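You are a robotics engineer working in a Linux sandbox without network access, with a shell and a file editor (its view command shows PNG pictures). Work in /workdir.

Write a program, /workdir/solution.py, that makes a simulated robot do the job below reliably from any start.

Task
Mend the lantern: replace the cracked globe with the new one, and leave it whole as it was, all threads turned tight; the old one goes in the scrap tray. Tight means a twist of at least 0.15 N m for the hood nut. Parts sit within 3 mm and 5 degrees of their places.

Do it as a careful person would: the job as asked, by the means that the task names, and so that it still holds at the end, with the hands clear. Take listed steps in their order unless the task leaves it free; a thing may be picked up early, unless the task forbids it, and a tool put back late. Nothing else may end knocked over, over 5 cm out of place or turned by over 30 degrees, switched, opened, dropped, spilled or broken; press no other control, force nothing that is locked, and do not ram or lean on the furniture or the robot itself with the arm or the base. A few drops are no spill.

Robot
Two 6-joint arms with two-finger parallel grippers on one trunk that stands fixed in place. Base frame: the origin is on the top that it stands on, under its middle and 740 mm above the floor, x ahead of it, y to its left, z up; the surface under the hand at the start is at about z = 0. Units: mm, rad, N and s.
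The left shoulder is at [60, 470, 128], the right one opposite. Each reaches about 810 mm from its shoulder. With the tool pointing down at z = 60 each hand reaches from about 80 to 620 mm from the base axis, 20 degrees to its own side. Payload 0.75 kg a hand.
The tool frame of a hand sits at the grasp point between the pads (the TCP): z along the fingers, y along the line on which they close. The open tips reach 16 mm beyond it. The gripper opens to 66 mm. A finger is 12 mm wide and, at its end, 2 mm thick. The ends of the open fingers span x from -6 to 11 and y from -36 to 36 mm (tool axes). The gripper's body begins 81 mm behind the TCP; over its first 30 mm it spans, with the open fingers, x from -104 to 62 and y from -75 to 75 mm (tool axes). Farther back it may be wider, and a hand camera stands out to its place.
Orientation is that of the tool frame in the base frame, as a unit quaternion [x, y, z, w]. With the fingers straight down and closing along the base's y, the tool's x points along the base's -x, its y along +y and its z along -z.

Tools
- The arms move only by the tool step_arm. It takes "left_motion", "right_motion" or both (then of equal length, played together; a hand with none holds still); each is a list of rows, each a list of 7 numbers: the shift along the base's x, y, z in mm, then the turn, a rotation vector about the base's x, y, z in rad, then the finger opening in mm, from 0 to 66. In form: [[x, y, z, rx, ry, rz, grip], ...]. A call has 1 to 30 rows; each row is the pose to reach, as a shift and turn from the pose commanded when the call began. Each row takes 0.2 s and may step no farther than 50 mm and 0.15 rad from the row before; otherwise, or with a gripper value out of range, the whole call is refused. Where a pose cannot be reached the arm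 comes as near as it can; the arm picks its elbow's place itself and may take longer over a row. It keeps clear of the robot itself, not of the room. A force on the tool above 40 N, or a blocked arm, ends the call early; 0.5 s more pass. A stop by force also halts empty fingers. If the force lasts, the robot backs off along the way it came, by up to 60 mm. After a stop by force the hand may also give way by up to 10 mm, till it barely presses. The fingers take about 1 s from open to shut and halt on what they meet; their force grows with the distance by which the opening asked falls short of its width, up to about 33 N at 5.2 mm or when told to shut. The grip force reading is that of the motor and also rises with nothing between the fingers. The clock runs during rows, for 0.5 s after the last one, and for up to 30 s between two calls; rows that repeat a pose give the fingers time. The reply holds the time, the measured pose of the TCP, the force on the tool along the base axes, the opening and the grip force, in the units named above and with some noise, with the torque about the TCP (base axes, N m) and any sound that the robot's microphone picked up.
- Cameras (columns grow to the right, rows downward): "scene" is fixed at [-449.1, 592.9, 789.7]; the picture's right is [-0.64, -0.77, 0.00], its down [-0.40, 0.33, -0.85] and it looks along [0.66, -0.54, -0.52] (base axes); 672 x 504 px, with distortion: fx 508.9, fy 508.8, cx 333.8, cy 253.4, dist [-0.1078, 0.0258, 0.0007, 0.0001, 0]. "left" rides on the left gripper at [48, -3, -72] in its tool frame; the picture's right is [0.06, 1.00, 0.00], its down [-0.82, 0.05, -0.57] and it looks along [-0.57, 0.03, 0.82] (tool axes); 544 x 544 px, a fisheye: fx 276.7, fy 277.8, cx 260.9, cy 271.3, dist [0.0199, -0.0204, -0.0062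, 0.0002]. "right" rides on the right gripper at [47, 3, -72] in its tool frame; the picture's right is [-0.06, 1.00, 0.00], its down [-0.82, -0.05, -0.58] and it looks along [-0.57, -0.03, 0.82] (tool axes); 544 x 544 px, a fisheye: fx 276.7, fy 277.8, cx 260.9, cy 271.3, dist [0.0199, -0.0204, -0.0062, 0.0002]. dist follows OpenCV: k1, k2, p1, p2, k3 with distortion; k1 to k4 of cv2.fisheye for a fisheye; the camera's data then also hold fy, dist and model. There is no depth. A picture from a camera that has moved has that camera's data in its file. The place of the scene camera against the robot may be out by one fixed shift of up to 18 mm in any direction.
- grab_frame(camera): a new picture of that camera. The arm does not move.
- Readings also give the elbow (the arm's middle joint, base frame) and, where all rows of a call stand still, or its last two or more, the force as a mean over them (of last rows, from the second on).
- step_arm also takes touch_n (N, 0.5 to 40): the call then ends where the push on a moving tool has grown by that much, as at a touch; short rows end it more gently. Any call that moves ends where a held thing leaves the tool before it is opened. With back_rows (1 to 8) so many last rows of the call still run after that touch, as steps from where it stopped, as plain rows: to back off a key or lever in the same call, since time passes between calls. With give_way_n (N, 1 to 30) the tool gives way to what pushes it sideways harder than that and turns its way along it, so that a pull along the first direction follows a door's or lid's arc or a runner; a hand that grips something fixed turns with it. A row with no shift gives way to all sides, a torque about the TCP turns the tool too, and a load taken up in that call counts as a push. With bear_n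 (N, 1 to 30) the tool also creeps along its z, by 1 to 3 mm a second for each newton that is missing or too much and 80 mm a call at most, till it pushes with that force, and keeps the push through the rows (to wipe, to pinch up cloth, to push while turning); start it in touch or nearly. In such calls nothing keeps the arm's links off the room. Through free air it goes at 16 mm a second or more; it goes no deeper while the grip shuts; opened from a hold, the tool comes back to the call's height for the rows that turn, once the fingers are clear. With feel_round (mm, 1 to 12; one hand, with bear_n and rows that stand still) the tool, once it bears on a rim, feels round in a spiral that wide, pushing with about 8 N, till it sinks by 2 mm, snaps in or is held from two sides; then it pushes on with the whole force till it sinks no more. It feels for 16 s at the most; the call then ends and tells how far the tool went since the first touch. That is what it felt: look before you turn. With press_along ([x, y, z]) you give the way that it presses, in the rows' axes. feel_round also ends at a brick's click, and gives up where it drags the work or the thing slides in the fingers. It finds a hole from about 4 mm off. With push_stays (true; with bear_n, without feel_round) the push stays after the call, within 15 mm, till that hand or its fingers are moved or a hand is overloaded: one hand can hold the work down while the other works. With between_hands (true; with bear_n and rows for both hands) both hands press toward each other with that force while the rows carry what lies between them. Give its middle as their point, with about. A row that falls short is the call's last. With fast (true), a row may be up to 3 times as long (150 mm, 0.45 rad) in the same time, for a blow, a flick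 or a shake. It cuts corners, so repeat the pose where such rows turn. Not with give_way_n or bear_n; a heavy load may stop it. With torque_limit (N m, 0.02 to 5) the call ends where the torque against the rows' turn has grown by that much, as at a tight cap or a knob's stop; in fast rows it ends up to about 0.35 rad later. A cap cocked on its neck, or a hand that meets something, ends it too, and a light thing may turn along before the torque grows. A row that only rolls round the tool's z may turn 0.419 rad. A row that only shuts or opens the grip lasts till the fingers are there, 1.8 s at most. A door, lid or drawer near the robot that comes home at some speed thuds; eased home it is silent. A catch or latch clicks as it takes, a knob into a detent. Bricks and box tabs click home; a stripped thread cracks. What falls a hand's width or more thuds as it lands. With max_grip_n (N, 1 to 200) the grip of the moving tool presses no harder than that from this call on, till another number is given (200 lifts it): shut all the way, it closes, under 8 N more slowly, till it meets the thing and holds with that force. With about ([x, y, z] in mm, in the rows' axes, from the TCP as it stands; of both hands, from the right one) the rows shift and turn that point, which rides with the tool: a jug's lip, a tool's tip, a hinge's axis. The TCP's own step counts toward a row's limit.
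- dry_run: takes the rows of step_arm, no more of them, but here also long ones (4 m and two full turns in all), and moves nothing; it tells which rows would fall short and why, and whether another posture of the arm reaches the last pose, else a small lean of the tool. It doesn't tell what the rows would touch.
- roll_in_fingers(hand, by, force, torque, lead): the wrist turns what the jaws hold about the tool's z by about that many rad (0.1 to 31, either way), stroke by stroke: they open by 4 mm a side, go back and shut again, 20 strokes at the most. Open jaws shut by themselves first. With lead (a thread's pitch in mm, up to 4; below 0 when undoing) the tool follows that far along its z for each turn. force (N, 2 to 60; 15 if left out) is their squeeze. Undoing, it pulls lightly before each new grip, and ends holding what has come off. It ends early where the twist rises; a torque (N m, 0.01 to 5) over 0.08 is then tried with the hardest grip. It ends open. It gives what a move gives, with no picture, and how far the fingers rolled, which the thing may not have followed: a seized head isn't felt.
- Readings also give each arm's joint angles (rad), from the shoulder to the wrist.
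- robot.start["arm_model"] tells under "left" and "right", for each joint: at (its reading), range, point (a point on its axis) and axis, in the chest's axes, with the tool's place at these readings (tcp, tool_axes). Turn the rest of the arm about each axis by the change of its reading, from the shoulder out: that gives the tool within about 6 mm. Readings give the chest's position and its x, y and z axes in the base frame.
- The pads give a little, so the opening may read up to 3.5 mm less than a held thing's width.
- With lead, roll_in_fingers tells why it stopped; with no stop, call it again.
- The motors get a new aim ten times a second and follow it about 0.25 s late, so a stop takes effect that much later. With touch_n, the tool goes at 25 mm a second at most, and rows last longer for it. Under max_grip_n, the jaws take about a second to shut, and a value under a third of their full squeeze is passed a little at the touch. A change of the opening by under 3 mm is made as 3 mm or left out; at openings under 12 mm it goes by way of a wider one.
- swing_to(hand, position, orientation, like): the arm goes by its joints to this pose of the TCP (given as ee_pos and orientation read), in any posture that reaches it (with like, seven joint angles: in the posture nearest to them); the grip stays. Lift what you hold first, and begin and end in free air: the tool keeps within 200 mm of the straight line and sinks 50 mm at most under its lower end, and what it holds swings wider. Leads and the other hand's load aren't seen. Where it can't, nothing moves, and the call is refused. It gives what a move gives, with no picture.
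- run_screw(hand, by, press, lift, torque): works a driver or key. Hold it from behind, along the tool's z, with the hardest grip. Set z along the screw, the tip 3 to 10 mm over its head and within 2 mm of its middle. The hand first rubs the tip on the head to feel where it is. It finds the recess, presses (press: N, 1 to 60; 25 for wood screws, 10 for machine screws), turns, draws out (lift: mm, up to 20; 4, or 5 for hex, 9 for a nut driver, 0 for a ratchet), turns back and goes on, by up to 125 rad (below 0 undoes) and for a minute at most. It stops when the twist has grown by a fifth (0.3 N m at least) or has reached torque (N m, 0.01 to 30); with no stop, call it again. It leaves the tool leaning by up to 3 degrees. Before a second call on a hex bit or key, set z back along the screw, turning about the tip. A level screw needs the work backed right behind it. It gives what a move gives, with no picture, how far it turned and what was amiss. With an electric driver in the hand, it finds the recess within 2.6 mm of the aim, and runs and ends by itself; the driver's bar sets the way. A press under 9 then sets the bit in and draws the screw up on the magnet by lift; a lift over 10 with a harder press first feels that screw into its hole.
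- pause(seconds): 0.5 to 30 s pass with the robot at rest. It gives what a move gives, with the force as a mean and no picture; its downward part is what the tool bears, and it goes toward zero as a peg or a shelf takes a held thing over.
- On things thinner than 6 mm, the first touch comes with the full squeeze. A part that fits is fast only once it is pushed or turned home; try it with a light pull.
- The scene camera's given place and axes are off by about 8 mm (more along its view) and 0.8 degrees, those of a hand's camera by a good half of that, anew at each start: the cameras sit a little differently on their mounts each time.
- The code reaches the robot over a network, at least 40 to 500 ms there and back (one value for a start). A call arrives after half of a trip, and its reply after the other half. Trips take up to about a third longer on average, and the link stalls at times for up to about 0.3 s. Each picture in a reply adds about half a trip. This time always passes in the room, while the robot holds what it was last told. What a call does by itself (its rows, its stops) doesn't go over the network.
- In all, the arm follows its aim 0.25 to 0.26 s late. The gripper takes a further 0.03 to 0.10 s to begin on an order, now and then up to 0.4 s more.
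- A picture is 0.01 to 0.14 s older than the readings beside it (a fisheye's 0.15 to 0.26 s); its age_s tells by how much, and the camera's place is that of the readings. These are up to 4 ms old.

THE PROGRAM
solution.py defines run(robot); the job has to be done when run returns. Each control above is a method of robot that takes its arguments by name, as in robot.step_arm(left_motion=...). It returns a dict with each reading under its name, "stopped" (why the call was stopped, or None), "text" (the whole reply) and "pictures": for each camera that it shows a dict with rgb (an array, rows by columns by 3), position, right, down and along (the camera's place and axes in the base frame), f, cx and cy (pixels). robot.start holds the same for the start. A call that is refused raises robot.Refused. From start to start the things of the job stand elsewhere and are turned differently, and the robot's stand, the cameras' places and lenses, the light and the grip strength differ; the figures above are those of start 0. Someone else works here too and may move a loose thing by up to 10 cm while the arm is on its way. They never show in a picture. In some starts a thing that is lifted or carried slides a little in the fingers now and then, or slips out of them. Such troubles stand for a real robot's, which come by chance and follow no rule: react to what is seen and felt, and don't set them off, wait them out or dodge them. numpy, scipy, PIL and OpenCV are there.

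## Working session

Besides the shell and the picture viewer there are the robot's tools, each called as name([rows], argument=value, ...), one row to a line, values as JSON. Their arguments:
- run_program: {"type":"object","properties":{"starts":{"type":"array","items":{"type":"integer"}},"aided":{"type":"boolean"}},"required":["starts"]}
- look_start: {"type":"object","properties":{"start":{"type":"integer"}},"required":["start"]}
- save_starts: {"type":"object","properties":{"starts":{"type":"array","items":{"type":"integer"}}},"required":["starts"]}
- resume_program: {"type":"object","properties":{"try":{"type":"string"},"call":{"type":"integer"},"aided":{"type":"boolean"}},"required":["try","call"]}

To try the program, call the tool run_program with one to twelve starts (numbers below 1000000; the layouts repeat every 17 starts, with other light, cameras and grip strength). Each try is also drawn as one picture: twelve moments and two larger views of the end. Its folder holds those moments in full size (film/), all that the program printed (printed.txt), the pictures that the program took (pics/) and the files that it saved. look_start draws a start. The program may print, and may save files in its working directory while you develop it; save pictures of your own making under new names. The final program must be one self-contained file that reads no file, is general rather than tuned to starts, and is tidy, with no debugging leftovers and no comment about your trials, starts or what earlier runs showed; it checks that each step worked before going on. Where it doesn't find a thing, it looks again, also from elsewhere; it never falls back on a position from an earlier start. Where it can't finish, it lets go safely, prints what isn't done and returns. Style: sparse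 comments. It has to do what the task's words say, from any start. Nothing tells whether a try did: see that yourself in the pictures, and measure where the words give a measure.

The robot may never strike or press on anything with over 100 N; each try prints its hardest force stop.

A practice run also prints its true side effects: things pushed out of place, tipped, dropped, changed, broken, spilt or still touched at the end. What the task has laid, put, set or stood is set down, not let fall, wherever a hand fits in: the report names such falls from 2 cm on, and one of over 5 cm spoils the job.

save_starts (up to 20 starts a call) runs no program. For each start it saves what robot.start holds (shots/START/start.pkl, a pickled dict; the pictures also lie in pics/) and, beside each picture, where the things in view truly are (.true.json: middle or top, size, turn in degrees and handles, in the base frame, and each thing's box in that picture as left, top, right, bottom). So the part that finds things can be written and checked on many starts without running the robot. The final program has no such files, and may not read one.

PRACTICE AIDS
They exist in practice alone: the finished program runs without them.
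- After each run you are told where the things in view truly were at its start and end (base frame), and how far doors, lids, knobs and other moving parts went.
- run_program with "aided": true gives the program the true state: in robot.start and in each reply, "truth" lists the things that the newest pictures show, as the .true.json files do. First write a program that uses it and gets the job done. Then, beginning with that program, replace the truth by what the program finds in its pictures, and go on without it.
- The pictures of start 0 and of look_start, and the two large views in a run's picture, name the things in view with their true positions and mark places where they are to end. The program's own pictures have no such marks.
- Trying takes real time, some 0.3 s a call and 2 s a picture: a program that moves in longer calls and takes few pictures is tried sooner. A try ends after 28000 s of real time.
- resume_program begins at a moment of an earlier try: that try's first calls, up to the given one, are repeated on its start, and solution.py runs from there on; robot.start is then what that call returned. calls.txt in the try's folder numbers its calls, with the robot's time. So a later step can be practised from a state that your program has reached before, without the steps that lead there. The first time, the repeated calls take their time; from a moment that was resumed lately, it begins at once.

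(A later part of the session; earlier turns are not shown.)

```bash
cd /workdir && ls && wc -l src/*.py dev/wrap.py && cat src/a_see.py
```

```text
dev
pics
runs
shots
solution.py
src
start0
view
  503 src/a_see.py
  309 src/b_arm.py
  640 src/c_job.py
  106 dev/wrap.py
 1558 total
"""Mends the lantern: nut and hood off, cracked globe into the scrap tray, new globe in, hood and nut on.

All parts are round, so each is placed by fitting its outline in the hand cameras' pictures. The arms are
soft: contact is told from how far a hand trails its command. Units are mm, rad and N.
"""
from collections import namedtuple
from contextlib import suppress
from dataclasses import dataclass
from functools import partial
from itertools import chain, islice

import cv2
import numpy as np
from scipy import ndimage
from scipy.spatial.transform import Rotation

UP = np.array([0.0, 0.0, 1.0])
FLAT = np.array([1.0, 1.0, 0.0])
DEG = np.pi / 180
norm = np.linalg.norm


def unit(v):
    return v / (norm(v, axis=-1, keepdims=True) + 1e-12)


def turn(vector):
    return Rotation.from_rotvec(vector).as_matrix()


def turn_vector(matrix):
    return Rotation.from_matrix(matrix).as_rotvec()


def turn_onto(a, b):
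    """Shortest turn that takes direction a to direction b."""
    axis = np.cross(a, b)
    return unit(axis + [1e-9, 0, 0]) * np.arctan2(norm(axis), a @ b)


def apart(a, b):
    return norm((a - b)[..., :2], axis=-1)


def ramp(x, low, high):
    return np.clip((x - low) / (high - low), 0, 1)


# ---------------------------------------------------------------- colours and shapes

TABLE_COLOUR = np.array([128.0, 162.0, 130.0], np.float32)


def red(c):
    r, g, b = np.moveaxis(c, -1, 0)
    return ramp((r - np.maximum(g, b)) / (r + 15), 0.2, 0.4) * ramp((g - b) / (r - b + 15).clip(15), 0.42, 0.25)


def not_red(c):
    return 1 - red(c)


def brass(c):
    r, g, b = np.moveaxis(c, -1, 0)
    hue = (g - b) / (r - b).clip(15)
    return ramp((r - b) / (r + 15), 0.3, 0.45) * ramp(hue, 0.35, 0.5) * ramp(hue, 1.1, 0.95)


def warm(c):
    r, g, b = np.moveaxis(c, -1, 0)
    return ramp((r - b) / (r + 15), 0.15, 0.35)


def sooty(c):
    r, g, b = np.moveaxis(c, -1, 0)
    return ramp((r - b) / (r + 15), 0.04, 0.19)


def glassy(c):
    r, g, b = np.moveaxis(c, -1, 0)
    return ramp((b - g) / (g + 15), -0.175, -0.11)


def blue(c):
    r, g, b = np.moveaxis(c, -1, 0)
    return ramp((b - r) / (b + 15), 0.07, 0.2)


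def deep_blue(c):
    r, g, b = np.moveaxis(c, -1, 0)
    return ramp((b - r) / (b + 15), 0.15, 0.3) * ramp((b - g) / (b + 15), 0.04, 0.13)


def green(c):
    r, g, b = np.moveaxis(c, -1, 0)
    return ramp((g - r) / (g + 5), 0.08, 0.14) * ramp((g - b) / (g + 5), 0.07, 0.13) * ramp(g, 60, 85) \
        * ramp((g - b) / (g + 5), 0.42, 0.32)


def grey(c):
    return ramp(np.ptp(c, axis=-1) / (c.max(-1) + 5), 0.16, 0.1) * ramp(c.max(-1), 70, 100)


def dark(c):
    return ramp(c.max(-1), 125, 90) * ramp(np.ptp(c, axis=-1), 30, 18)


# A convex piece of a round part as (radius, height) points. Its outline is sought as an edge of its colour,
# as a bright line (RIM) or not at all (None). A loose piece may sit a little off the part's axis.
Piece = namedtuple("Piece", "profile colour loose")
RIM = "rim"


def piece(colour, *profile):
    return Piece(np.array(profile, float), colour, False)


def raised(pieces, height, loose=False):
    return [Piece(p.profile + [0, height], p.colour, loose) for p in pieces]


GLOBE_SEAT, HOOD_SEAT, NUT_SEAT, THREAD_TOP, ROD_TOP, ROD_WIDTH = 124.0, 190.0, 222.0, 228.0, 236.0, 6.0
CANISTER = [piece(blue, (46, 4), (52, 8), (53.4, 14.5), (53.7, 46), (53, 60), (42.75, 79), (24, 90))]
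CUP = [piece(None, (14, 110), (35, 120), (35, 132))]
CUP_RIM = [piece(RIM, (33, 132.3))]
TUBE = [piece(brass, (6, 192), (6, 218))]
HOOD = [piece(red, (42.15, 0.1), (42.1, 1.5), (30, 9), (17.5, 14.8)), piece(red, (17.8, 15), (17.3, 31), (16.4, 32.2))]
NUT = [piece(warm, (12.2, 3), (12.4, 15), (12, 17.3), (5, 20))]
GLOBE_RIM = [piece(RIM, (28, 70))]
GLASS, SOOTY_GLASS, CLEAR_GLASS = ([piece(colour, (29, 0), (29, 70))] for colour in (None, sooty, glassy))
CLEAR_GLOBE = CLEAR_GLASS + GLOBE_RIM
BARE_LANTERN = CANISTER + CUP + CUP_RIM + TUBE
SOOTY_LANTERN = BARE_LANTERN + raised(SOOTY_GLASS, GLOBE_SEAT, True)
GLAZED_LANTERN = BARE_LANTERN + raised(GLOBE_RIM, GLOBE_SEAT, True)
HOODED_LANTERN = CANISTER + CUP + raised(GLASS, GLOBE_SEAT) + raised(HOOD, HOOD_SEAT)

# Where a round part is: the middle of its underside, and its axis.
Place = namedtuple("Place", "foot axis")
Fit = namedtuple("Fit", "foot axis shares count")


def stands(place):
    return place.axis[2] > 0.8


def frame_of(place):
    return turn(turn_onto(UP, place.axis))


def outline(profile, eye):
    """Points on a piece's outline as seen from eye, with their outward normals."""
    angle = np.linspace(0, 2 * np.pi, 96, endpoint=False)
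    points = np.vstack([np.column_stack([r * np.cos(angle), r * np.sin(angle), np.full(96, z)]) for r, z in profile])
    middle = points.mean(0)
    seen = (points - eye) @ turn(turn_onto(UP, unit(middle - eye)))
    flat = seen[:, :2] / seen[:, 2:].clip(5)
    order = cv2.convexHull((flat * 1000).astype(np.float32), returnPoints=False).ravel()
    order = np.append(order, order[0])
    run = np.r_[0, np.cumsum(norm(np.diff(flat[order], axis=0), axis=1))]

    def along(at):
        return np.column_stack([np.interp(at % run[-1], run, points[order, k]) for k in range(3)])

    at = np.linspace(0, run[-1], int(np.clip(run[-1] / 0.012, 24, 160)), endpoint=False)
    spots = along(at)
    normals = unit(np.cross(along(at + 0.002) - along(at - 0.002), spots - eye))
    return spots, normals * np.sign(((spots - middle) * normals).sum(1))[:, None]


def blocked(spots, eye, profile, both_ways=False):
    """Which spots lie behind a piece (or, both ways, in front of it too)."""
    steps = np.arange(-90 if both_ways else 3, 230, 2.0)
    ray = spots[:, None] + unit(eye - spots)[:, None] * steps[:, None]
    radius, height = np.hypot(ray[..., 0], ray[..., 1]), ray[..., 2]
    inside = (height > profile[0, 1] - 1) & (height < profile[-1, 1] + 1)
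    return (inside & (radius < np.interp(height, profile[:, 1], profile[:, 0]) + 1.5)).any(1)


# ---------------------------------------------------------------- pictures

def strips(image, pixels, normals, reach):
    """Colours along each normal, every half pixel."""
    offsets = np.arange(-reach - 5, reach + 5.01, 0.5)
    total = 0
    for side in (-1, 0, 1):
        at = (pixels + side * normals[:, ::-1] * [1, -1])[:, None] + normals[:, None] * offsets[:, None]
        total = total + cv2.remap(image, at.astype(np.float32), None, cv2.INTER_LINEAR)
    return offsets, total / 3


def peaks(signal, near, offsets):
    """Offset and height of each row's peak close to the given index."""
    rows = np.arange(len(signal))
    at = near + signal[rows[:, None], near[:, None] + np.arange(-3, 4)].argmax(1) - 3
    before, top, after = (signal[rows, at + k] for k in (-1, 0, 1))
    fine = 0.25 * (before - after) / np.minimum(before - 2 * top + after, -1e-6)
    return offsets[at] + fine.clip(-0.5, 0.5), np.where((top >= before) & (top >= after), top, 0)


def find_edges(image, pixels, normals, reach, colour):
    offsets, colours = strips(image, pixels, normals, reach)
    rows = np.arange(len(pixels))
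    if colour is RIM:
        light = colours.min(2)
        smooth = ndimage.gaussian_filter1d(light, 2, axis=1)
        score = smooth[:, 10:-10] - np.maximum(smooth[:, 3:-17], smooth[:, 17:-3])
        best = score.argmax(1)
        shift, height = peaks(-ndimage.gaussian_filter1d(light, 3, axis=1, order=2), best + 10, offsets)
        found = (score[rows, best] > 5) & (height > 0)
    else:
        match = ndimage.uniform_filter1d(colour(colours), 5, axis=1)
        step = match[:, 5:-15] - match[:, 15:-5]
        if colour is sooty:
            colours = 480 * colours / (colours.sum(2, keepdims=True) + 30)
        slope = ndimage.gaussian_filter1d(colours, 1.6, axis=1, order=1)
        best = (step * np.sqrt(norm(slope, axis=2)[:, 10:-10])).argmax(1)
        change = unit(colours[rows, best + 15] - colours[rows, best + 5])
        shift, height = peaks((slope * change[:, None]).sum(2), best + 10, offsets)
        found = (step[rows, best] > 0.45) & (height > 2)
    return pixels + normals * shift[:, None], found


def robust_step(residual, x, spread, scale, first=False):
    """One Gauss-Newton step that discounts outliers, with x held to zero within spread."""
    r = residual(x)
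    slopes = np.column_stack([(residual(x + 0.01 * e) - r) / 0.01 for e in np.eye(len(x))])
    weights = 1 / (1 + (r / ((6 if first else 2) * scale)) ** 2) / scale ** 2
    prior = np.diag(1 / np.square(spread))
    return x - np.linalg.solve(slopes.T @ (slopes * weights[:, None]) + prior, slopes.T @ (weights * r) + prior @ x)


class Fisheye:
    def __init__(self, picture):
        self.focal = np.array([picture["f"], picture.get("fy", picture["f"])])
        self.middle = np.array([picture["cx"], picture["cy"]])
        self.poly = np.r_[np.array(picture["dist"])[3::-1], 1]

    def pixels(self, points):
        off = np.hypot(points[..., 0], points[..., 1]) + 1e-9
        angle = np.arctan2(off, points[..., 2]).clip(0, 1.4)
        return points[..., :2] * (angle * np.polyval(self.poly, angle ** 2) / off)[..., None] * self.focal + self.middle

    def rays(self, pixels):
        flat = (pixels - self.middle) / self.focal
        bent = norm(flat, axis=-1) + 1e-9
        angle = bent
        for _ in range(10):
            angle = np.minimum(bent / np.polyval(self.poly, angle ** 2), 1.4)
        return np.concatenate([flat * (np.sin(angle) / bent)[..., None], np.cos(angle)[..., None]], -1)


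def finger_corners(gap, side):
    """Corners of a finger's outline in the tool frame: outer edge, tip, inner edge."""
    corners = np.array([(15.16, 14.87, -16.04), (8.93, 2.56, 13.96), (8.93, 0.06, 13.96), (-0.81, 0.06, 13.96),
                        (-22.49, 6.11, -46.04)])
    return (corners + [0, gap / 2, 0]) * [1, side, 1]


def finger_edges(gap):
    points, directions = [], []
    for side in (-1, 1):
        corners = finger_corners(gap, side)
        for start, parts in ((0, np.linspace(0, 0.9, 14)), (2, np.linspace(0.2, 0.8, 6)), (3, np.linspace(0.06, 1, 20))):
            edge = corners[start + 1] - corners[start]
            points.append(corners[start] + edge * parts[:, None])
            directions.append(np.tile(-side * unit(edge), (len(parts), 1)))
    return np.vstack(points), np.vstack(directions)


def fit_mount(lens, given, views):
    """The camera's axes and place in the tool frame, from where it sees the fingers."""
    points, directions = finger_edges(views[0].gap)

    def mount(x):
        return given[0] @ turn(x[3:] * DEG), given[1] + x[:3]

    def project(x, at):
        axes, eye = mount(x)
        return lens.pixels((at - eye) @ axes)

    def with_normals(x):
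        pixels = project(x, points)
        return pixels, unit(project(x, points + 0.1 * directions) - pixels)[:, ::-1] * [1, -1]

    shade = cv2.GaussianBlur(np.mean([np.minimum(v.image.max(2), 130) for v in views], 0), (0, 0), 2)

    def contrast(x):
        pixels, normals = with_normals(x)
        sides = [ndimage.map_coordinates(shade, (pixels + k * normals).T[::-1], order=1) for k in (3, -3)]
        return (sides[0] - sides[1])[points[:, 2] > -2].mean()

    across = np.arange(-12, 12.1, 1.5)
    x = max((np.array([a, b, c, 0, 0, 0]) for a in across for b in across for c in range(-20, 21, 5)), key=contrast)
    for reach in (10, 6, 4, 2, 2):
        pixels, normals = with_normals(x)
        edges, found = map(np.array, zip(*(find_edges(v.image, pixels, normals, reach, dark) for v in views)))

        def residual(x):
            return ((project(x, points) - edges) * normals).sum(-1)[found]

        for _ in range(4):
            x = robust_step(residual, x, [6, 6, 8, 0.3, 0.3, 0.3], max(0.15, reach / 10) * len(views) ** 0.25)
    return mount(x)


class View:
    """A hand camera's picture, with the table's colour as the white balance."""

    def __init__(self, arm, picture):
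        self.arm, self.lens, self.gap = arm, arm.lens, arm.gap
        self.reading = arm.reading
        image = picture["rgb"].astype(np.float32)
        r, g, b = image[::4, ::4].reshape(-1, 3).T
        table = (g > 1.08 * r) & (g > 1.03 * b) & (g < 1.5 * b) & (g > 70)
        if table.mean() > 0.04:
            arm.gains = TABLE_COLOUR / np.median([r[table], g[table], b[table]], axis=1)
        self.image = image * arm.gains
        self.update()

    def update(self):
        self.tcp, self.tool = self.arm.corrected(*self.reading)
        axes, eye = self.arm.mount
        self.axes, self.eye = self.tool @ axes, self.tcp + self.tool @ eye
        self.clear = np.zeros(self.image.shape[:2], np.uint8)
        cv2.circle(self.clear, tuple(self.lens.middle.astype(int).tolist()), 288, 1, -1)
        for side in (-1, 1):
            corners = finger_corners(self.gap, side)
            corners = np.vstack([corners, corners[-1] + [(0, 0, -50), (30, 70 * side, -50)],
                                 corners[0] + [(5, 70 * side, -25), (8, 12 * side, -5)], corners[0]])
            edge = np.vstack([np.linspace(a, b, 8) for a, b in zip(corners, corners[1:])])
            cv2.fillPoly(self.clear, [self.lens.pixels((edge - eye) @ axes).round().astype(np.int32)], 0)
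        self.clear = cv2.erode(self.clear, np.ones((7, 7), np.uint8), borderValue=0)

    def pixels(self, points):
        return self.lens.pixels((points - self.eye) @ self.axes)

    def shows(self, pixels):
        return ndimage.map_coordinates(self.clear, np.moveaxis(pixels, -1, 0)[::-1], order=0) > 0

    def hide(self, pieces, place):
        """Leaves out of the picture what a held part covers."""
        frame = frame_of(place)
        for one in pieces:
            spots, normals = outline(one.profile, (self.eye - place.foot) @ frame)
            edge = self.pixels((spots + 1.5 * normals) @ frame.T + place.foot)
            cv2.fillPoly(self.clear, [edge.round().astype(np.int32)], 0)

    def visible_outline(self, one, pieces, place):
        frame = frame_of(place)
        eye = (self.eye - place.foot) @ frame
        spots, normals = outline(one.profile, eye)
        keep = np.ones(len(spots), bool)
        for other in pieces:
            if other is not one and other.colour is not RIM and not (one.colour is RIM and other.colour in (None, glassy)):
                keep &= ~blocked(spots, eye, other.profile, other.colour is one.colour)
        if one.colour is blue:
            keep &= spots[:, 2] > 11
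        spots, normals = spots @ frame.T + place.foot, normals @ frame.T
        keep &= self.shows(self.pixels(spots))
        return spots[keep], normals[keep]

    def fit(self, pieces, guess, spread, reaches=(16, 8, 4, 2)):
        """Fits a part's outline. spread is how far it may lie from the guess: sideways, in height, in degrees of tilt."""
        start = frame_of(guess)

        def place(x, loose=False):
            return Place(guess.foot + start @ (x[:3] + loose * np.r_[x[5:], 0]), start @ unit(np.r_[x[3:5] * DEG, 1]))

        def misses(x):
            result = []
            for (profile, _, loose), planes, ranges, _ in sightings:
                foot, axis = place(x, loose)
                along = planes @ axis
                reach_out = (np.sqrt(1 - along ** 2)[:, None] * profile[:, 0] + along[:, None] * profile[:, 1]).max(1)
                result.append((reach_out + planes @ (foot - self.eye)) / ranges * self.lens.focal[0])
            return result

        x = np.zeros(7)
        for reach in reaches:
            sightings = []
            for one in pieces:
                if one.colour is None:
                    continue
                spots, normals = self.visible_outline(one, pieces, place(x, one.loose))
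                sought, planes = len(spots), normals
                if sought:
                    pixels = self.pixels(spots)
                    across = unit(self.pixels(spots + 0.1 * normals) - pixels)
                    if one.colour is RIM:
                        across *= np.clip(160 / norm(spots - self.eye, axis=1), 1, 3)[:, None]
                    edges, found = find_edges(self.image, pixels, across, reach, one.colour)
                    found &= self.shows(edges) & (one.colour is not RIM or reach <= 6)
                    rays, spots = self.lens.rays(edges[found]) @ self.axes.T, spots[found]
                    planes = unit(normals[found] - rays * (rays * normals[found]).sum(1)[:, None])
                sightings.append((one, planes, norm(spots - self.eye, axis=1), sought))
            for k in range(4):
                x = robust_step(lambda x: np.concatenate(misses(x)), x, np.array([*spread, 1])[[0, 0, 1, 2, 2, 3, 3]],
                                max(0.5, reach / 6), k == 0)
        good = np.array([(abs(m) < 1.2).sum() for m in misses(x)])
        return Fit(*place(x), good / np.maximum([s[3] for s in sightings], 8), good.sum())

    def follow(self, kind, place):
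        """The best fit of a thing that is about at that place."""
        return max((self.fit(kind.pieces, place, spread, reaches)
                    for spread, reaches in (((3, 3, 3), (10, 6, 4, 2)), ((8, 8, 8), (30, 20, 10, 6, 4, 2)))),
                   key=lambda fit: fit.count)

    def plan(self, values, height, grid):
        """The picture's values laid out on a level plane, and where the plane is in view."""
        pixels = self.pixels(grid + UP * height)
        seen = self.shows(pixels)
        return cv2.remap(values.astype(np.float32), pixels.astype(np.float32), None, cv2.INTER_LINEAR) * seen, seen

    def share(self, colour, middle, radius):
        """How much of what shows of a level circle has that colour."""
        angle = np.linspace(0, 2 * np.pi, 60)
        circle = middle + radius * np.column_stack([np.cos(angle), np.sin(angle), 0 * angle])
        values, seen = self.plan(colour(self.image), 0, circle[None])
        return values.sum() / max(seen.sum(), 1)

    def rims(self):
        light = cv2.GaussianBlur(self.image.min(2), (0, 0), 0.8)
        return ramp(light - cv2.morphologyEx(light, cv2.MORPH_OPEN, np.ones((9, 9), np.uint8)), 4, 16)

    def spot(self, bands, near, within, cell=3.0, shape=np.hypot):
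        """Likely places of a thing with their scores, best first. Each band (values, height, from, to) should be full."""
        steps = np.arange(-within - 90, within + 90, cell)
        grid = np.stack(np.meshgrid(near[0] + steps, near[1] + steps, [0.0], indexing="ij"), -1)[:, :, 0]
        score = (apart(grid, near) < within).astype(np.float32)
        for values, height, inner, outer in bands:
            line = np.arange(-np.ceil(1.6 * outer / cell), np.ceil(1.6 * outer / cell) + 1) * cell
            radius = shape(*np.meshgrid(line, line, indexing="ij"))
            band = ((radius >= inner) & (radius <= outer)).astype(np.float32)
            full, seen = (cv2.filter2D(m.astype(np.float32), -1, band / band.sum()) for m in self.plan(values, height, grid))
            score *= full / np.maximum(seen, 0.55)
        found = []
        while len(found) < 3 and score.max() > 0.15:
            best = grid[np.unravel_index(score.argmax(), score.shape)]
            found.append((score.max(), best))
            score[apart(grid, best) < 15] = 0
        return found

    def find(self, kind, near, within):
        """The best fit of a thing that stands upright within reach of near, or None."""
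        guesses = [near * FLAT] + [p for _, p in self.spot(kind.bands(self), near, within, kind.cell)]
        spread, reaches = kind.leeway
        fits = [self.fit(kind.pieces, Place(guess, UP), leeway, reaches)
                for guess in guesses for leeway in (spread, (spread[0], 2, 0.05))]
        best = max(fits, key=lambda f: f.count)
        middle = (best.foot + best.axis * kind.pieces[-1].profile[0, 1]) * FLAT
        ray = unit((middle - self.eye) * FLAT)
        starts = [Place(best.foot, best.axis)] + [Place(middle + step * ray, UP) for step in (-10, 0, 10)]
        fits = [self.fit(kind.pieces, start, spread, (6, 5, 3, 2)) for start in starts]
        fits = [f for f in fits if convinces(f, kind) and abs(f.foot[2]) < 25 and f.axis[2] > 0.98]
        return max(fits, key=lambda f: f.count, default=None)

    def find_fallen(self, kind, near, within):
        return self.find(kind, near, within)

    def find_tray(self, near, within):
        """The score and the middle of the likeliest tray."""
        bands = [(1 - green(self.image), 22, 50, 60), (green(self.image), 14, 64, 78), (grey(self.image), 10, 0, 48)]
        found = []
        for c, s in zip(np.cos(np.arange(0, 180, 12) * DEG), np.sin(np.arange(0, 180, 12) * DEG)):
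            found += self.spot(bands, near, within, 4, lambda x, y: np.maximum(abs(c * x + s * y) - 10, abs(c * y - s * x)))
        return max(found, key=lambda f: f[0], default=(0, near))


def convinces(fit, kind):
    return (fit.shares >= kind.needs).all(1).any()


def hood_bands(height):
    return lambda view: [(red(view.image), height + 10, 0, 36), (not_red(view.image), height + 5, 52, 66)]


def canister_bands(view):
    return [(deep_blue(view.image), 55, 30, 46), (1 - deep_blue(view.image), 50, 70, 85)]


def nut_bands(view):
    return [(brass(view.image), 15, 0, 9), (1 - brass(view.image), 12, 20, 28)]


def clear_bands(view):
    return [(view.rims(), 70, 26, 30), (1 - view.rims(), 70, 34, 42), (1 - dark(view.image), 70, 0, 24)]


def sooty_bands(view):
    return [(sooty(view.image) * (1 - brass(view.image)) * not_red(view.image), 60, 18, 28), (1 - sooty(view.image), 45, 50, 65)]


# How a thing is found: its pieces, bands and cell for spot, spread and reaches for fit, least share of each outline.
Kind = namedtuple("Kind", "pieces bands cell leeway needs")
WIDE = ((30, 10, 3), (25, 15, 8, 4, 2))
HOODED_KIND = Kind(HOODED_LANTERN, hood_bands(HOOD_SEAT), 3, WIDE, [(0, 0.6, 0)])
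BARE_KIND = Kind(BARE_LANTERN, canister_bands, 3, WIDE, [(0.4, 0.4, 0), (0, 0.4, 0.55)])
SOOTY_KIND = Kind(SOOTY_LANTERN, canister_bands, 3, WIDE, [(0.4, 0, 0, 0.35), (0, 0.5, 0.5, 0.3)])
GLAZED_KIND = Kind(GLAZED_LANTERN, canister_bands, 3, WIDE, [(0.4, 0, 0, 0.5), (0, 0.4, 0.5, 0.5)])
NUT_KIND = Kind(NUT, nut_bands, 2, ((10, 4, 1), (12, 6, 3, 2)), [(0.5,)])
HOOD_KIND = Kind(HOOD, hood_bands(0), 3, ((15, 8, 2), (20, 10, 5, 2)), [(0.7, 0)])
OLD_KIND = Kind(SOOTY_GLASS, sooty_bands, 2, ((12, 8, 2), (16, 8, 4, 2)), [(0.65,)])
NEW_KIND = Kind(CLEAR_GLOBE, clear_bands, 2, ((10, 8, 2), (10, 6, 5, 3, 2)), [(0.3, 0.7), (0.6, 0.4)])
```

```bash
cd /workdir && cat src/b_arm.py
```

```text
# ---------------------------------------------------------------- arms

SAFE_HEIGHT = 305.0


class Trouble(Exception):
    """A step did not work."""


class Arm:
    """One arm. A pose is the grasp point, the tool's tilt away from the shoulder (0 is down) and its roll."""

    def __init__(self, robot, side):
        self.robot, self.side = robot, side
        model = robot.start["arm_model"][side]
        joints = np.array(model["point"], float)
        self.shoulder = joints[1] + robot.start["chest position"]
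        self.upper, self.fore = norm(joints[3] - joints[1]), norm(joints[5] - joints[3])
        self.hand = norm(model["tcp"] - joints[5])
        self.slack, self.rise, self.lantern = np.zeros(3), 0.0, np.zeros(3)
        self.doubt = np.diag([4.0, 4, 4, 8, 1000, 1000]) ** 2
        self.trim, self.twist = np.zeros(3), np.zeros(3)
        self.grip, self.part, self.hold = 66.0, None, None
        self.take_reading(robot.start)
        self.sighted_from = self.reading
        self.restart()
        point, tool = self.reading
        self.aim = (point + 6.5 * UP, turn(turn_onto(tool[:, 2], -UP)) @ tool)

        picture = robot.start["pictures"][side]
        self.lens, self.gains = Fisheye(picture), np.ones(3, np.float32)
        axes = Rotation.from_matrix(np.column_stack([picture[k] for k in ("right", "down", "along")])).as_matrix()
        self.mount = (self.reading[1].T @ axes, (picture["position"] - self.reading[0]) @ self.reading[1])

    def take_reading(self, reply):
        self.reply = reply
        self.reading = (np.array(reply[self.side + "_ee_pos"], float),
                        Rotation.from_quat(reply[self.side + "_orientation"]).as_matrix())
        self.gap, self.torque = reply[self.side + "_finger_gap"], reply[self.side + "_wrist_torque"][2]

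    def restart(self):
        """Takes the measured pose as the commanded one."""
        self.aim = self.reading
        point, tool = self.pose
        tilt = self.tilt_of(point, tool)
        self.goal = (point, tilt, turn_vector(self.tool_frame(point, tilt, 0).T @ tool)[2])

    def out(self, point):
        return unit((point - self.shoulder) * FLAT)

    def basis(self, point):
        """Away from the shoulder, across, up."""
        return np.column_stack([self.out(point), np.cross(UP, self.out(point)), UP])

    def station(self, distance, heading, height):
        """A point by its distance from the shoulder and its heading, turned from ahead toward the other arm."""
        sideways = -np.sign(self.shoulder[1]) * np.sin(heading)
        return self.shoulder * FLAT + [distance * np.cos(heading), distance * sideways, height]

    def tilt_of(self, point, tool):
        return np.arctan2(tool[:, 2] @ self.out(point), -tool[2, 2])

    def tool_frame(self, point, tilt, roll):
        out = self.out(point)
        along, across = out * np.sin(tilt) - UP * np.cos(tilt), np.cross(UP, out)
        return np.column_stack([np.cross(across, along), across, along]) @ turn(UP * roll)

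    def links(self, point, tilt):
        """Elbow and wrist."""
        wrist = point - self.hand * (self.out(point) * np.sin(tilt) - UP * np.cos(tilt))
        span = norm(wrist - self.shoulder)
        bend = np.arccos(np.clip((self.upper ** 2 + span ** 2 - self.fore ** 2) / (2 * self.upper * span), -1, 1))
        elbow = self.shoulder + self.upper * turn(np.cross(self.out(point), UP) * bend) @ unit(wrist - self.shoulder)
        return elbow, wrist

    def sag(self, point, tilt):
        """How far above a point the hand has to be sent."""
        return 0.06 * (norm(self.links(point, tilt)[1] - self.shoulder) - 280) - self.rise

    def posture(self, point, tilt):
        """How far the wrist is from the shoulder, and how much it is bent."""
        elbow, wrist = self.links(point + UP * self.sag(point, tilt), tilt + self.slack[0])
        span, forearm, out = wrist - self.shoulder, wrist - elbow, self.out(point)
        return norm(span) * (span @ out > 95), np.arctan2(forearm @ out, -forearm[2]) - tilt - self.slack[0]

    def reaches(self, point, tilt):
        span, bend = self.posture(point, tilt)
        return 150 < span < self.upper + self.fore - 15 and 0.06 < bend < 2.1

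    def clearance(self, point, tilt):
        """How near the middle of the forearm and hand comes to the lantern's tip."""
        elbow, wrist = self.links(point, tilt)
        line = np.vstack([np.linspace(elbow, wrist, 60), np.linspace(wrist, point, 40)])
        return norm(line - self.lantern - UP * np.minimum(line[:, 2:], ROD_TOP), axis=1).min()

    def slack_axes(self, point, tool):
        """The axes about which the hand may be turned against its readings: pitch, forearm, tool."""
        elbow, wrist = self.links(point, self.tilt_of(point, tool))
        return np.column_stack([np.cross(UP, self.out(point)), unit(wrist - elbow), tool[:, 2]])

    def corrected(self, point, tool):
        return point + UP * self.rise, turn(self.slack_axes(point, tool) @ self.slack) @ tool

    @property
    def pose(self):
        return self.corrected(*self.reading)

    def take_bearing(self, view, fit):
        """Kalman update of slack, rise and the lantern's place from one sight of it, standing upright on the table."""
        point, tool = view.reading
        top, axis = (fit.foot + 200 * fit.axis - view.tcp) @ view.tool, fit.axis @ view.tool
        axes = self.slack_axes(point, tool)

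        def residual(x):
            frame = turn(axes @ x[:3] * DEG) @ tool
            return np.r_[point + frame @ top + [-x[4], -x[5], x[3] - 200], (frame @ axis)[:2] / DEG]

        moved = norm(point - self.sighted_from[0]) + 200 * norm(tool[:, 2] - self.sighted_from[1][:, 2])
        self.sighted_from = view.reading
        self.doubt += np.diag([0.1, 0.1, 0.1, 0.3, 0.3, 0.3] + moved * np.array([3, 3, 2, 15, 10, 10]) / 1000) ** 2
        x = np.r_[self.slack / DEG, self.rise, self.lantern[:2]]
        r = residual(x)
        if norm(r[:2]) > 6:
            self.doubt[4:, 4:] += np.eye(2) * norm(r[:2]) ** 2
        slopes = np.column_stack([(residual(x + 0.01 * e) - r) / 0.01 for e in np.eye(6)])
        noise = np.diag([0.3, 0.3, 0.6, 0.4, 0.4] + (norm(top) / 100) ** 2 * np.array([0.5, 0.5, 0.7, 0.08, 0.08])) ** 2
        gain = self.doubt @ slopes.T @ np.linalg.inv(slopes @ self.doubt @ slopes.T + noise)
        x, self.doubt = x - gain @ r, self.doubt - gain @ slopes @ self.doubt
        self.slack, self.rise, self.lantern = x[:3] * DEG, x[3], np.r_[x[4:], 0]

    def command(self, point, tilt, roll):
        tool = self.tool_frame(point, tilt, roll)
        tool = turn(self.slack_axes(point, tool) @ (self.twist - self.slack)) @ tool
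        point = point + UP * self.sag(point, tilt) + self.basis(point) @ self.trim
        span = point - self.hand * tool[:, 2] - self.shoulder
        return point - unit(span) * max(0, norm(span) + 6 - self.upper - self.fore), tool

    def play(self, aims, largest_turn=0.13, **options):
        """Sends the hand through these commanded poses. Returns why it was stopped, if it was."""
        steps, last = [], self.aim
        for point, tool in aims:
            shift, swing = point - last[0], turn_vector(tool @ last[1].T)
            count = int(max(norm(shift) / 45, norm(swing) / largest_turn)) + 1
            steps += [(last[0] + shift * f, turn(swing * f) @ last[1]) for f in np.arange(1, count + 1) / count]
            last = point, tool
        while steps:
            rows, before = [], self.aim
            for point, tool in steps[:30]:
                swing = turn_vector(tool @ before[1].T)
                if rows and norm(swing - rows[-1][3:6]) > 0.5:
                    break
                rows.append([*(point - before[0]).tolist(), *swing.tolist(), self.grip])
            self.take_reading(self.robot.step_arm(**{self.side + "_motion": rows}, **options))
            self.aim, steps = steps[len(rows) - 1], steps[len(rows):]
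            if self.reply["stopped"]:
                self.restart()
                return self.reply["stopped"]
            if "out of reach" in self.reply["text"] and norm(self.aim[0] - self.reading[0]) > 30:
                self.restart()
                self.aim = self.command(*self.goal)
                return "out of reach"
        return None

    def follow(self, goals, **options):
        self.goal = goals[-1]
        stop = self.play([self.command(*goal) for goal in goals], **options)
        if self.lost_part:
            raise Trouble(f"the {self.part.name} slipped out of the {self.side} hand")
        if stop:
            raise Trouble(f"the {self.side} arm was stopped: {stop}")

    def path(self, start, end):
        """An eased swing round the shoulder from one pose to another."""
        def polar(point, tilt, roll):
            x, y, _ = point - self.shoulder
            return np.array([np.hypot(x, y), np.arctan2(y, x), point[2], tilt, roll])

        a, b = polar(*start), polar(*end)
        count = int(max(norm(end[0] - start[0]) / 28, norm((b - a)[[1, 3, 4]]) / 0.08)) + 2
        poses = [a + (b - a) * (1 - np.cos(np.pi * k / count)) / 2 for k in range(1, count + 1)]
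        return [(self.shoulder * FLAT + [d * np.cos(h), d * np.sin(h), z], tilt, roll) for d, h, z, tilt, roll in poses]

    def tilt_for(self, point, tilt):
        """That tilt, or the nearest with which the point is in reach."""
        tilts = [t for t in tilt + np.arange(-80, 81, 2) * DEG if min(tilt, 0) - 0.2 < t < 1.5 and self.reaches(point, t)]
        if not tilts:
            raise Trouble(f"{point.round()} is out of the {self.side} arm's reach")
        return min(tilts, key=lambda t: abs(t - tilt))

    def move(self, point, tilt=0.0, roll=0.0):
        end = (point, self.tilt_for(point, tilt), roll)
        self.follow(self.path(self.goal, end) + [end])

    def travel(self, point, tilt=0.0):
        """Goes to a point by way of a height that clears everything on the table."""
        stops = [self.goal]
        if apart(point, self.goal[0]) > 25:
            for low, its_tilt, roll in (self.goal, (point, tilt, 0.0)):
                high = low * FLAT + UP * max(low[2], SAFE_HEIGHT)
                stops.append((high, self.tilt_for(high, its_tilt), roll))
        stops.append((point, self.tilt_for(point, tilt), 0.0))
        legs = [self.path(a, b) for a, b in zip(stops, stops[1:]) if norm(a[0] - b[0]) + abs(a[2] - b[2]) > 0.1]
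        self.follow(sum(legs, []) + stops[-1:])

    def settle(self, point, tilt=0.0, roll=0.0, within=0.6, lead=6.0):
        """Comes to a pose exactly. It always comes in the same way, so that the joints' friction stays the same."""
        above = point + self.basis(point) @ [lead, lead, 15]
        for _ in range(4):
            self.follow([(p, tilt, roll) for p in (above, above, above, point + 10 * UP, point + 5 * UP, point, point)])
            at, tool = self.pose
            off, askew = (point - at) @ self.basis(point), turn_vector(self.tool_frame(point, tilt, roll) @ tool.T)
            if norm(off[:2]) < within and abs(off[2]) < 2.5 + within and norm(askew[:2]) < 0.8 * DEG:
                return
            axes = self.slack_axes(at, tool)
            self.trim = (self.trim + off * [0.9, 0.8, 0.7]).clip(-15, 15)
            self.twist = (self.twist + np.linalg.solve(axes.T @ axes + 0.1 * np.eye(3), axes.T @ askew)).clip(-0.08, 0.08)

    def nudge(self, point):
        """A small correction toward a point, without leaving it."""
        aimed, tilt, roll = self.goal
        self.trim = (self.trim + 0.7 * (aimed - self.pose[0]) @ self.basis(point)).clip(-15, 15)
        self.follow([(point, tilt, roll)] * 2)

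    def plumb(self, height, pace=5.0):
        """Goes straight up or down. Returns how far above that height the hand ends."""
        point, tilt, roll = self.goal
        heights = np.linspace(point[2], height, int(abs(height - point[2]) / pace) + 2)
        self.follow([(point * FLAT + z * UP, tilt, roll) for z in [*heights[1:], height]])
        return self.pose[0][2] - height

    def sink_to(self, height):
        """Goes down until the hand itself is at that height."""
        lag = self.plumb(height + 3) + 3
        if lag > 1.5:
            self.plumb(self.goal[0][2] - min(lag, 12))

    def touch_down(self, height):
        """Lowers the held part in small steps until it rests on something, which is expected at that height."""
        lag = free = self.plumb(self.goal[0][2] - 4, 2)
        while self.load.foot[2] > height - 15:
            before, lag = lag, self.plumb(self.goal[0][2] - 3, 2)
            above = self.load.foot[2] - height
            if lag - free > (3.5 if above < 5 else 8) and (lag - before > 1.8 or above < 0):
                return True
            if lag - free > 16:
                break
            free = min(free + 0.3, lag)
        return False

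    def draw(self, height):
        """A long way straight up or down, steering back to the line after each stretch."""
        stretch, rising, trim = 10, height > self.goal[0][2], self.trim.copy()
        self.trim[0] += 2 * rising
        while abs(height - self.goal[0][2]) > 0.1:
            self.plumb(self.goal[0][2] + np.clip(height - self.goal[0][2], -stretch, stretch), stretch / 4)
            point = self.goal[0]
            self.trim[0] = np.clip(self.trim[0] + 0.8 * (point - self.pose[0]) @ self.out(point), -15, 15)
            stretch = min(2 * stretch, 32)
        if rising:
            self.trim = trim

    def roll(self, angle, pace=0.4):
        """Rolls the wrist alone."""
        point, tilt, start = self.goal
        rolls = np.linspace(0, angle - start, int(abs(angle - start) / pace) + 2)[1:]
        self.goal = (point, tilt, angle)
        if stop := self.play([(self.aim[0], self.aim[1] @ turn(UP * r)) for r in rolls], 0.41):
            raise Trouble(f"the {self.side} wrist was stopped: {stop}")

    def shut(self, force):
        self.grip = 0.0
        self.play([self.aim], max_grip_n=force)
        return self.gap

    def open(self, gap=66.0):
        if self.grip != gap:
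            self.grip, self.part = float(gap), None
            self.play([self.aim])

    def look(self):
        return View(self, self.robot.grab_frame(camera=self.side)["pictures"][self.side])

    def grasp(self, part, place):
        """Shuts on a part that is at that place."""
        point, tool = self.pose
        if abs(self.shut(part.force) - part.width) > 3:
            self.open(part.opening)
            raise Trouble(f"the {part.name} is not between the fingers")
        self.part, self.hold = part, Place((place.foot - point) @ tool * [1, 0, 1], place.axis @ tool * [1, 0, 1])

    @property
    def lost_part(self):
        return self.part and self.gap < self.part.width / 2

    @property
    def load(self):
        """Where the held part is."""
        point, tool = self.pose
        return Place(point + tool @ self.hold.foot, tool @ unit(self.hold.axis))

    def carrying(self, foot):
        """The grasp point and tilt with which the held part stands upright at foot."""
        tilt = np.arctan2(-self.hold.axis[0], -self.hold.axis[2])
        point = foot
        for _ in range(3):
            point = foot - self.tool_frame(point, tilt, 0) @ self.hold.foot
        return point, tilt
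```

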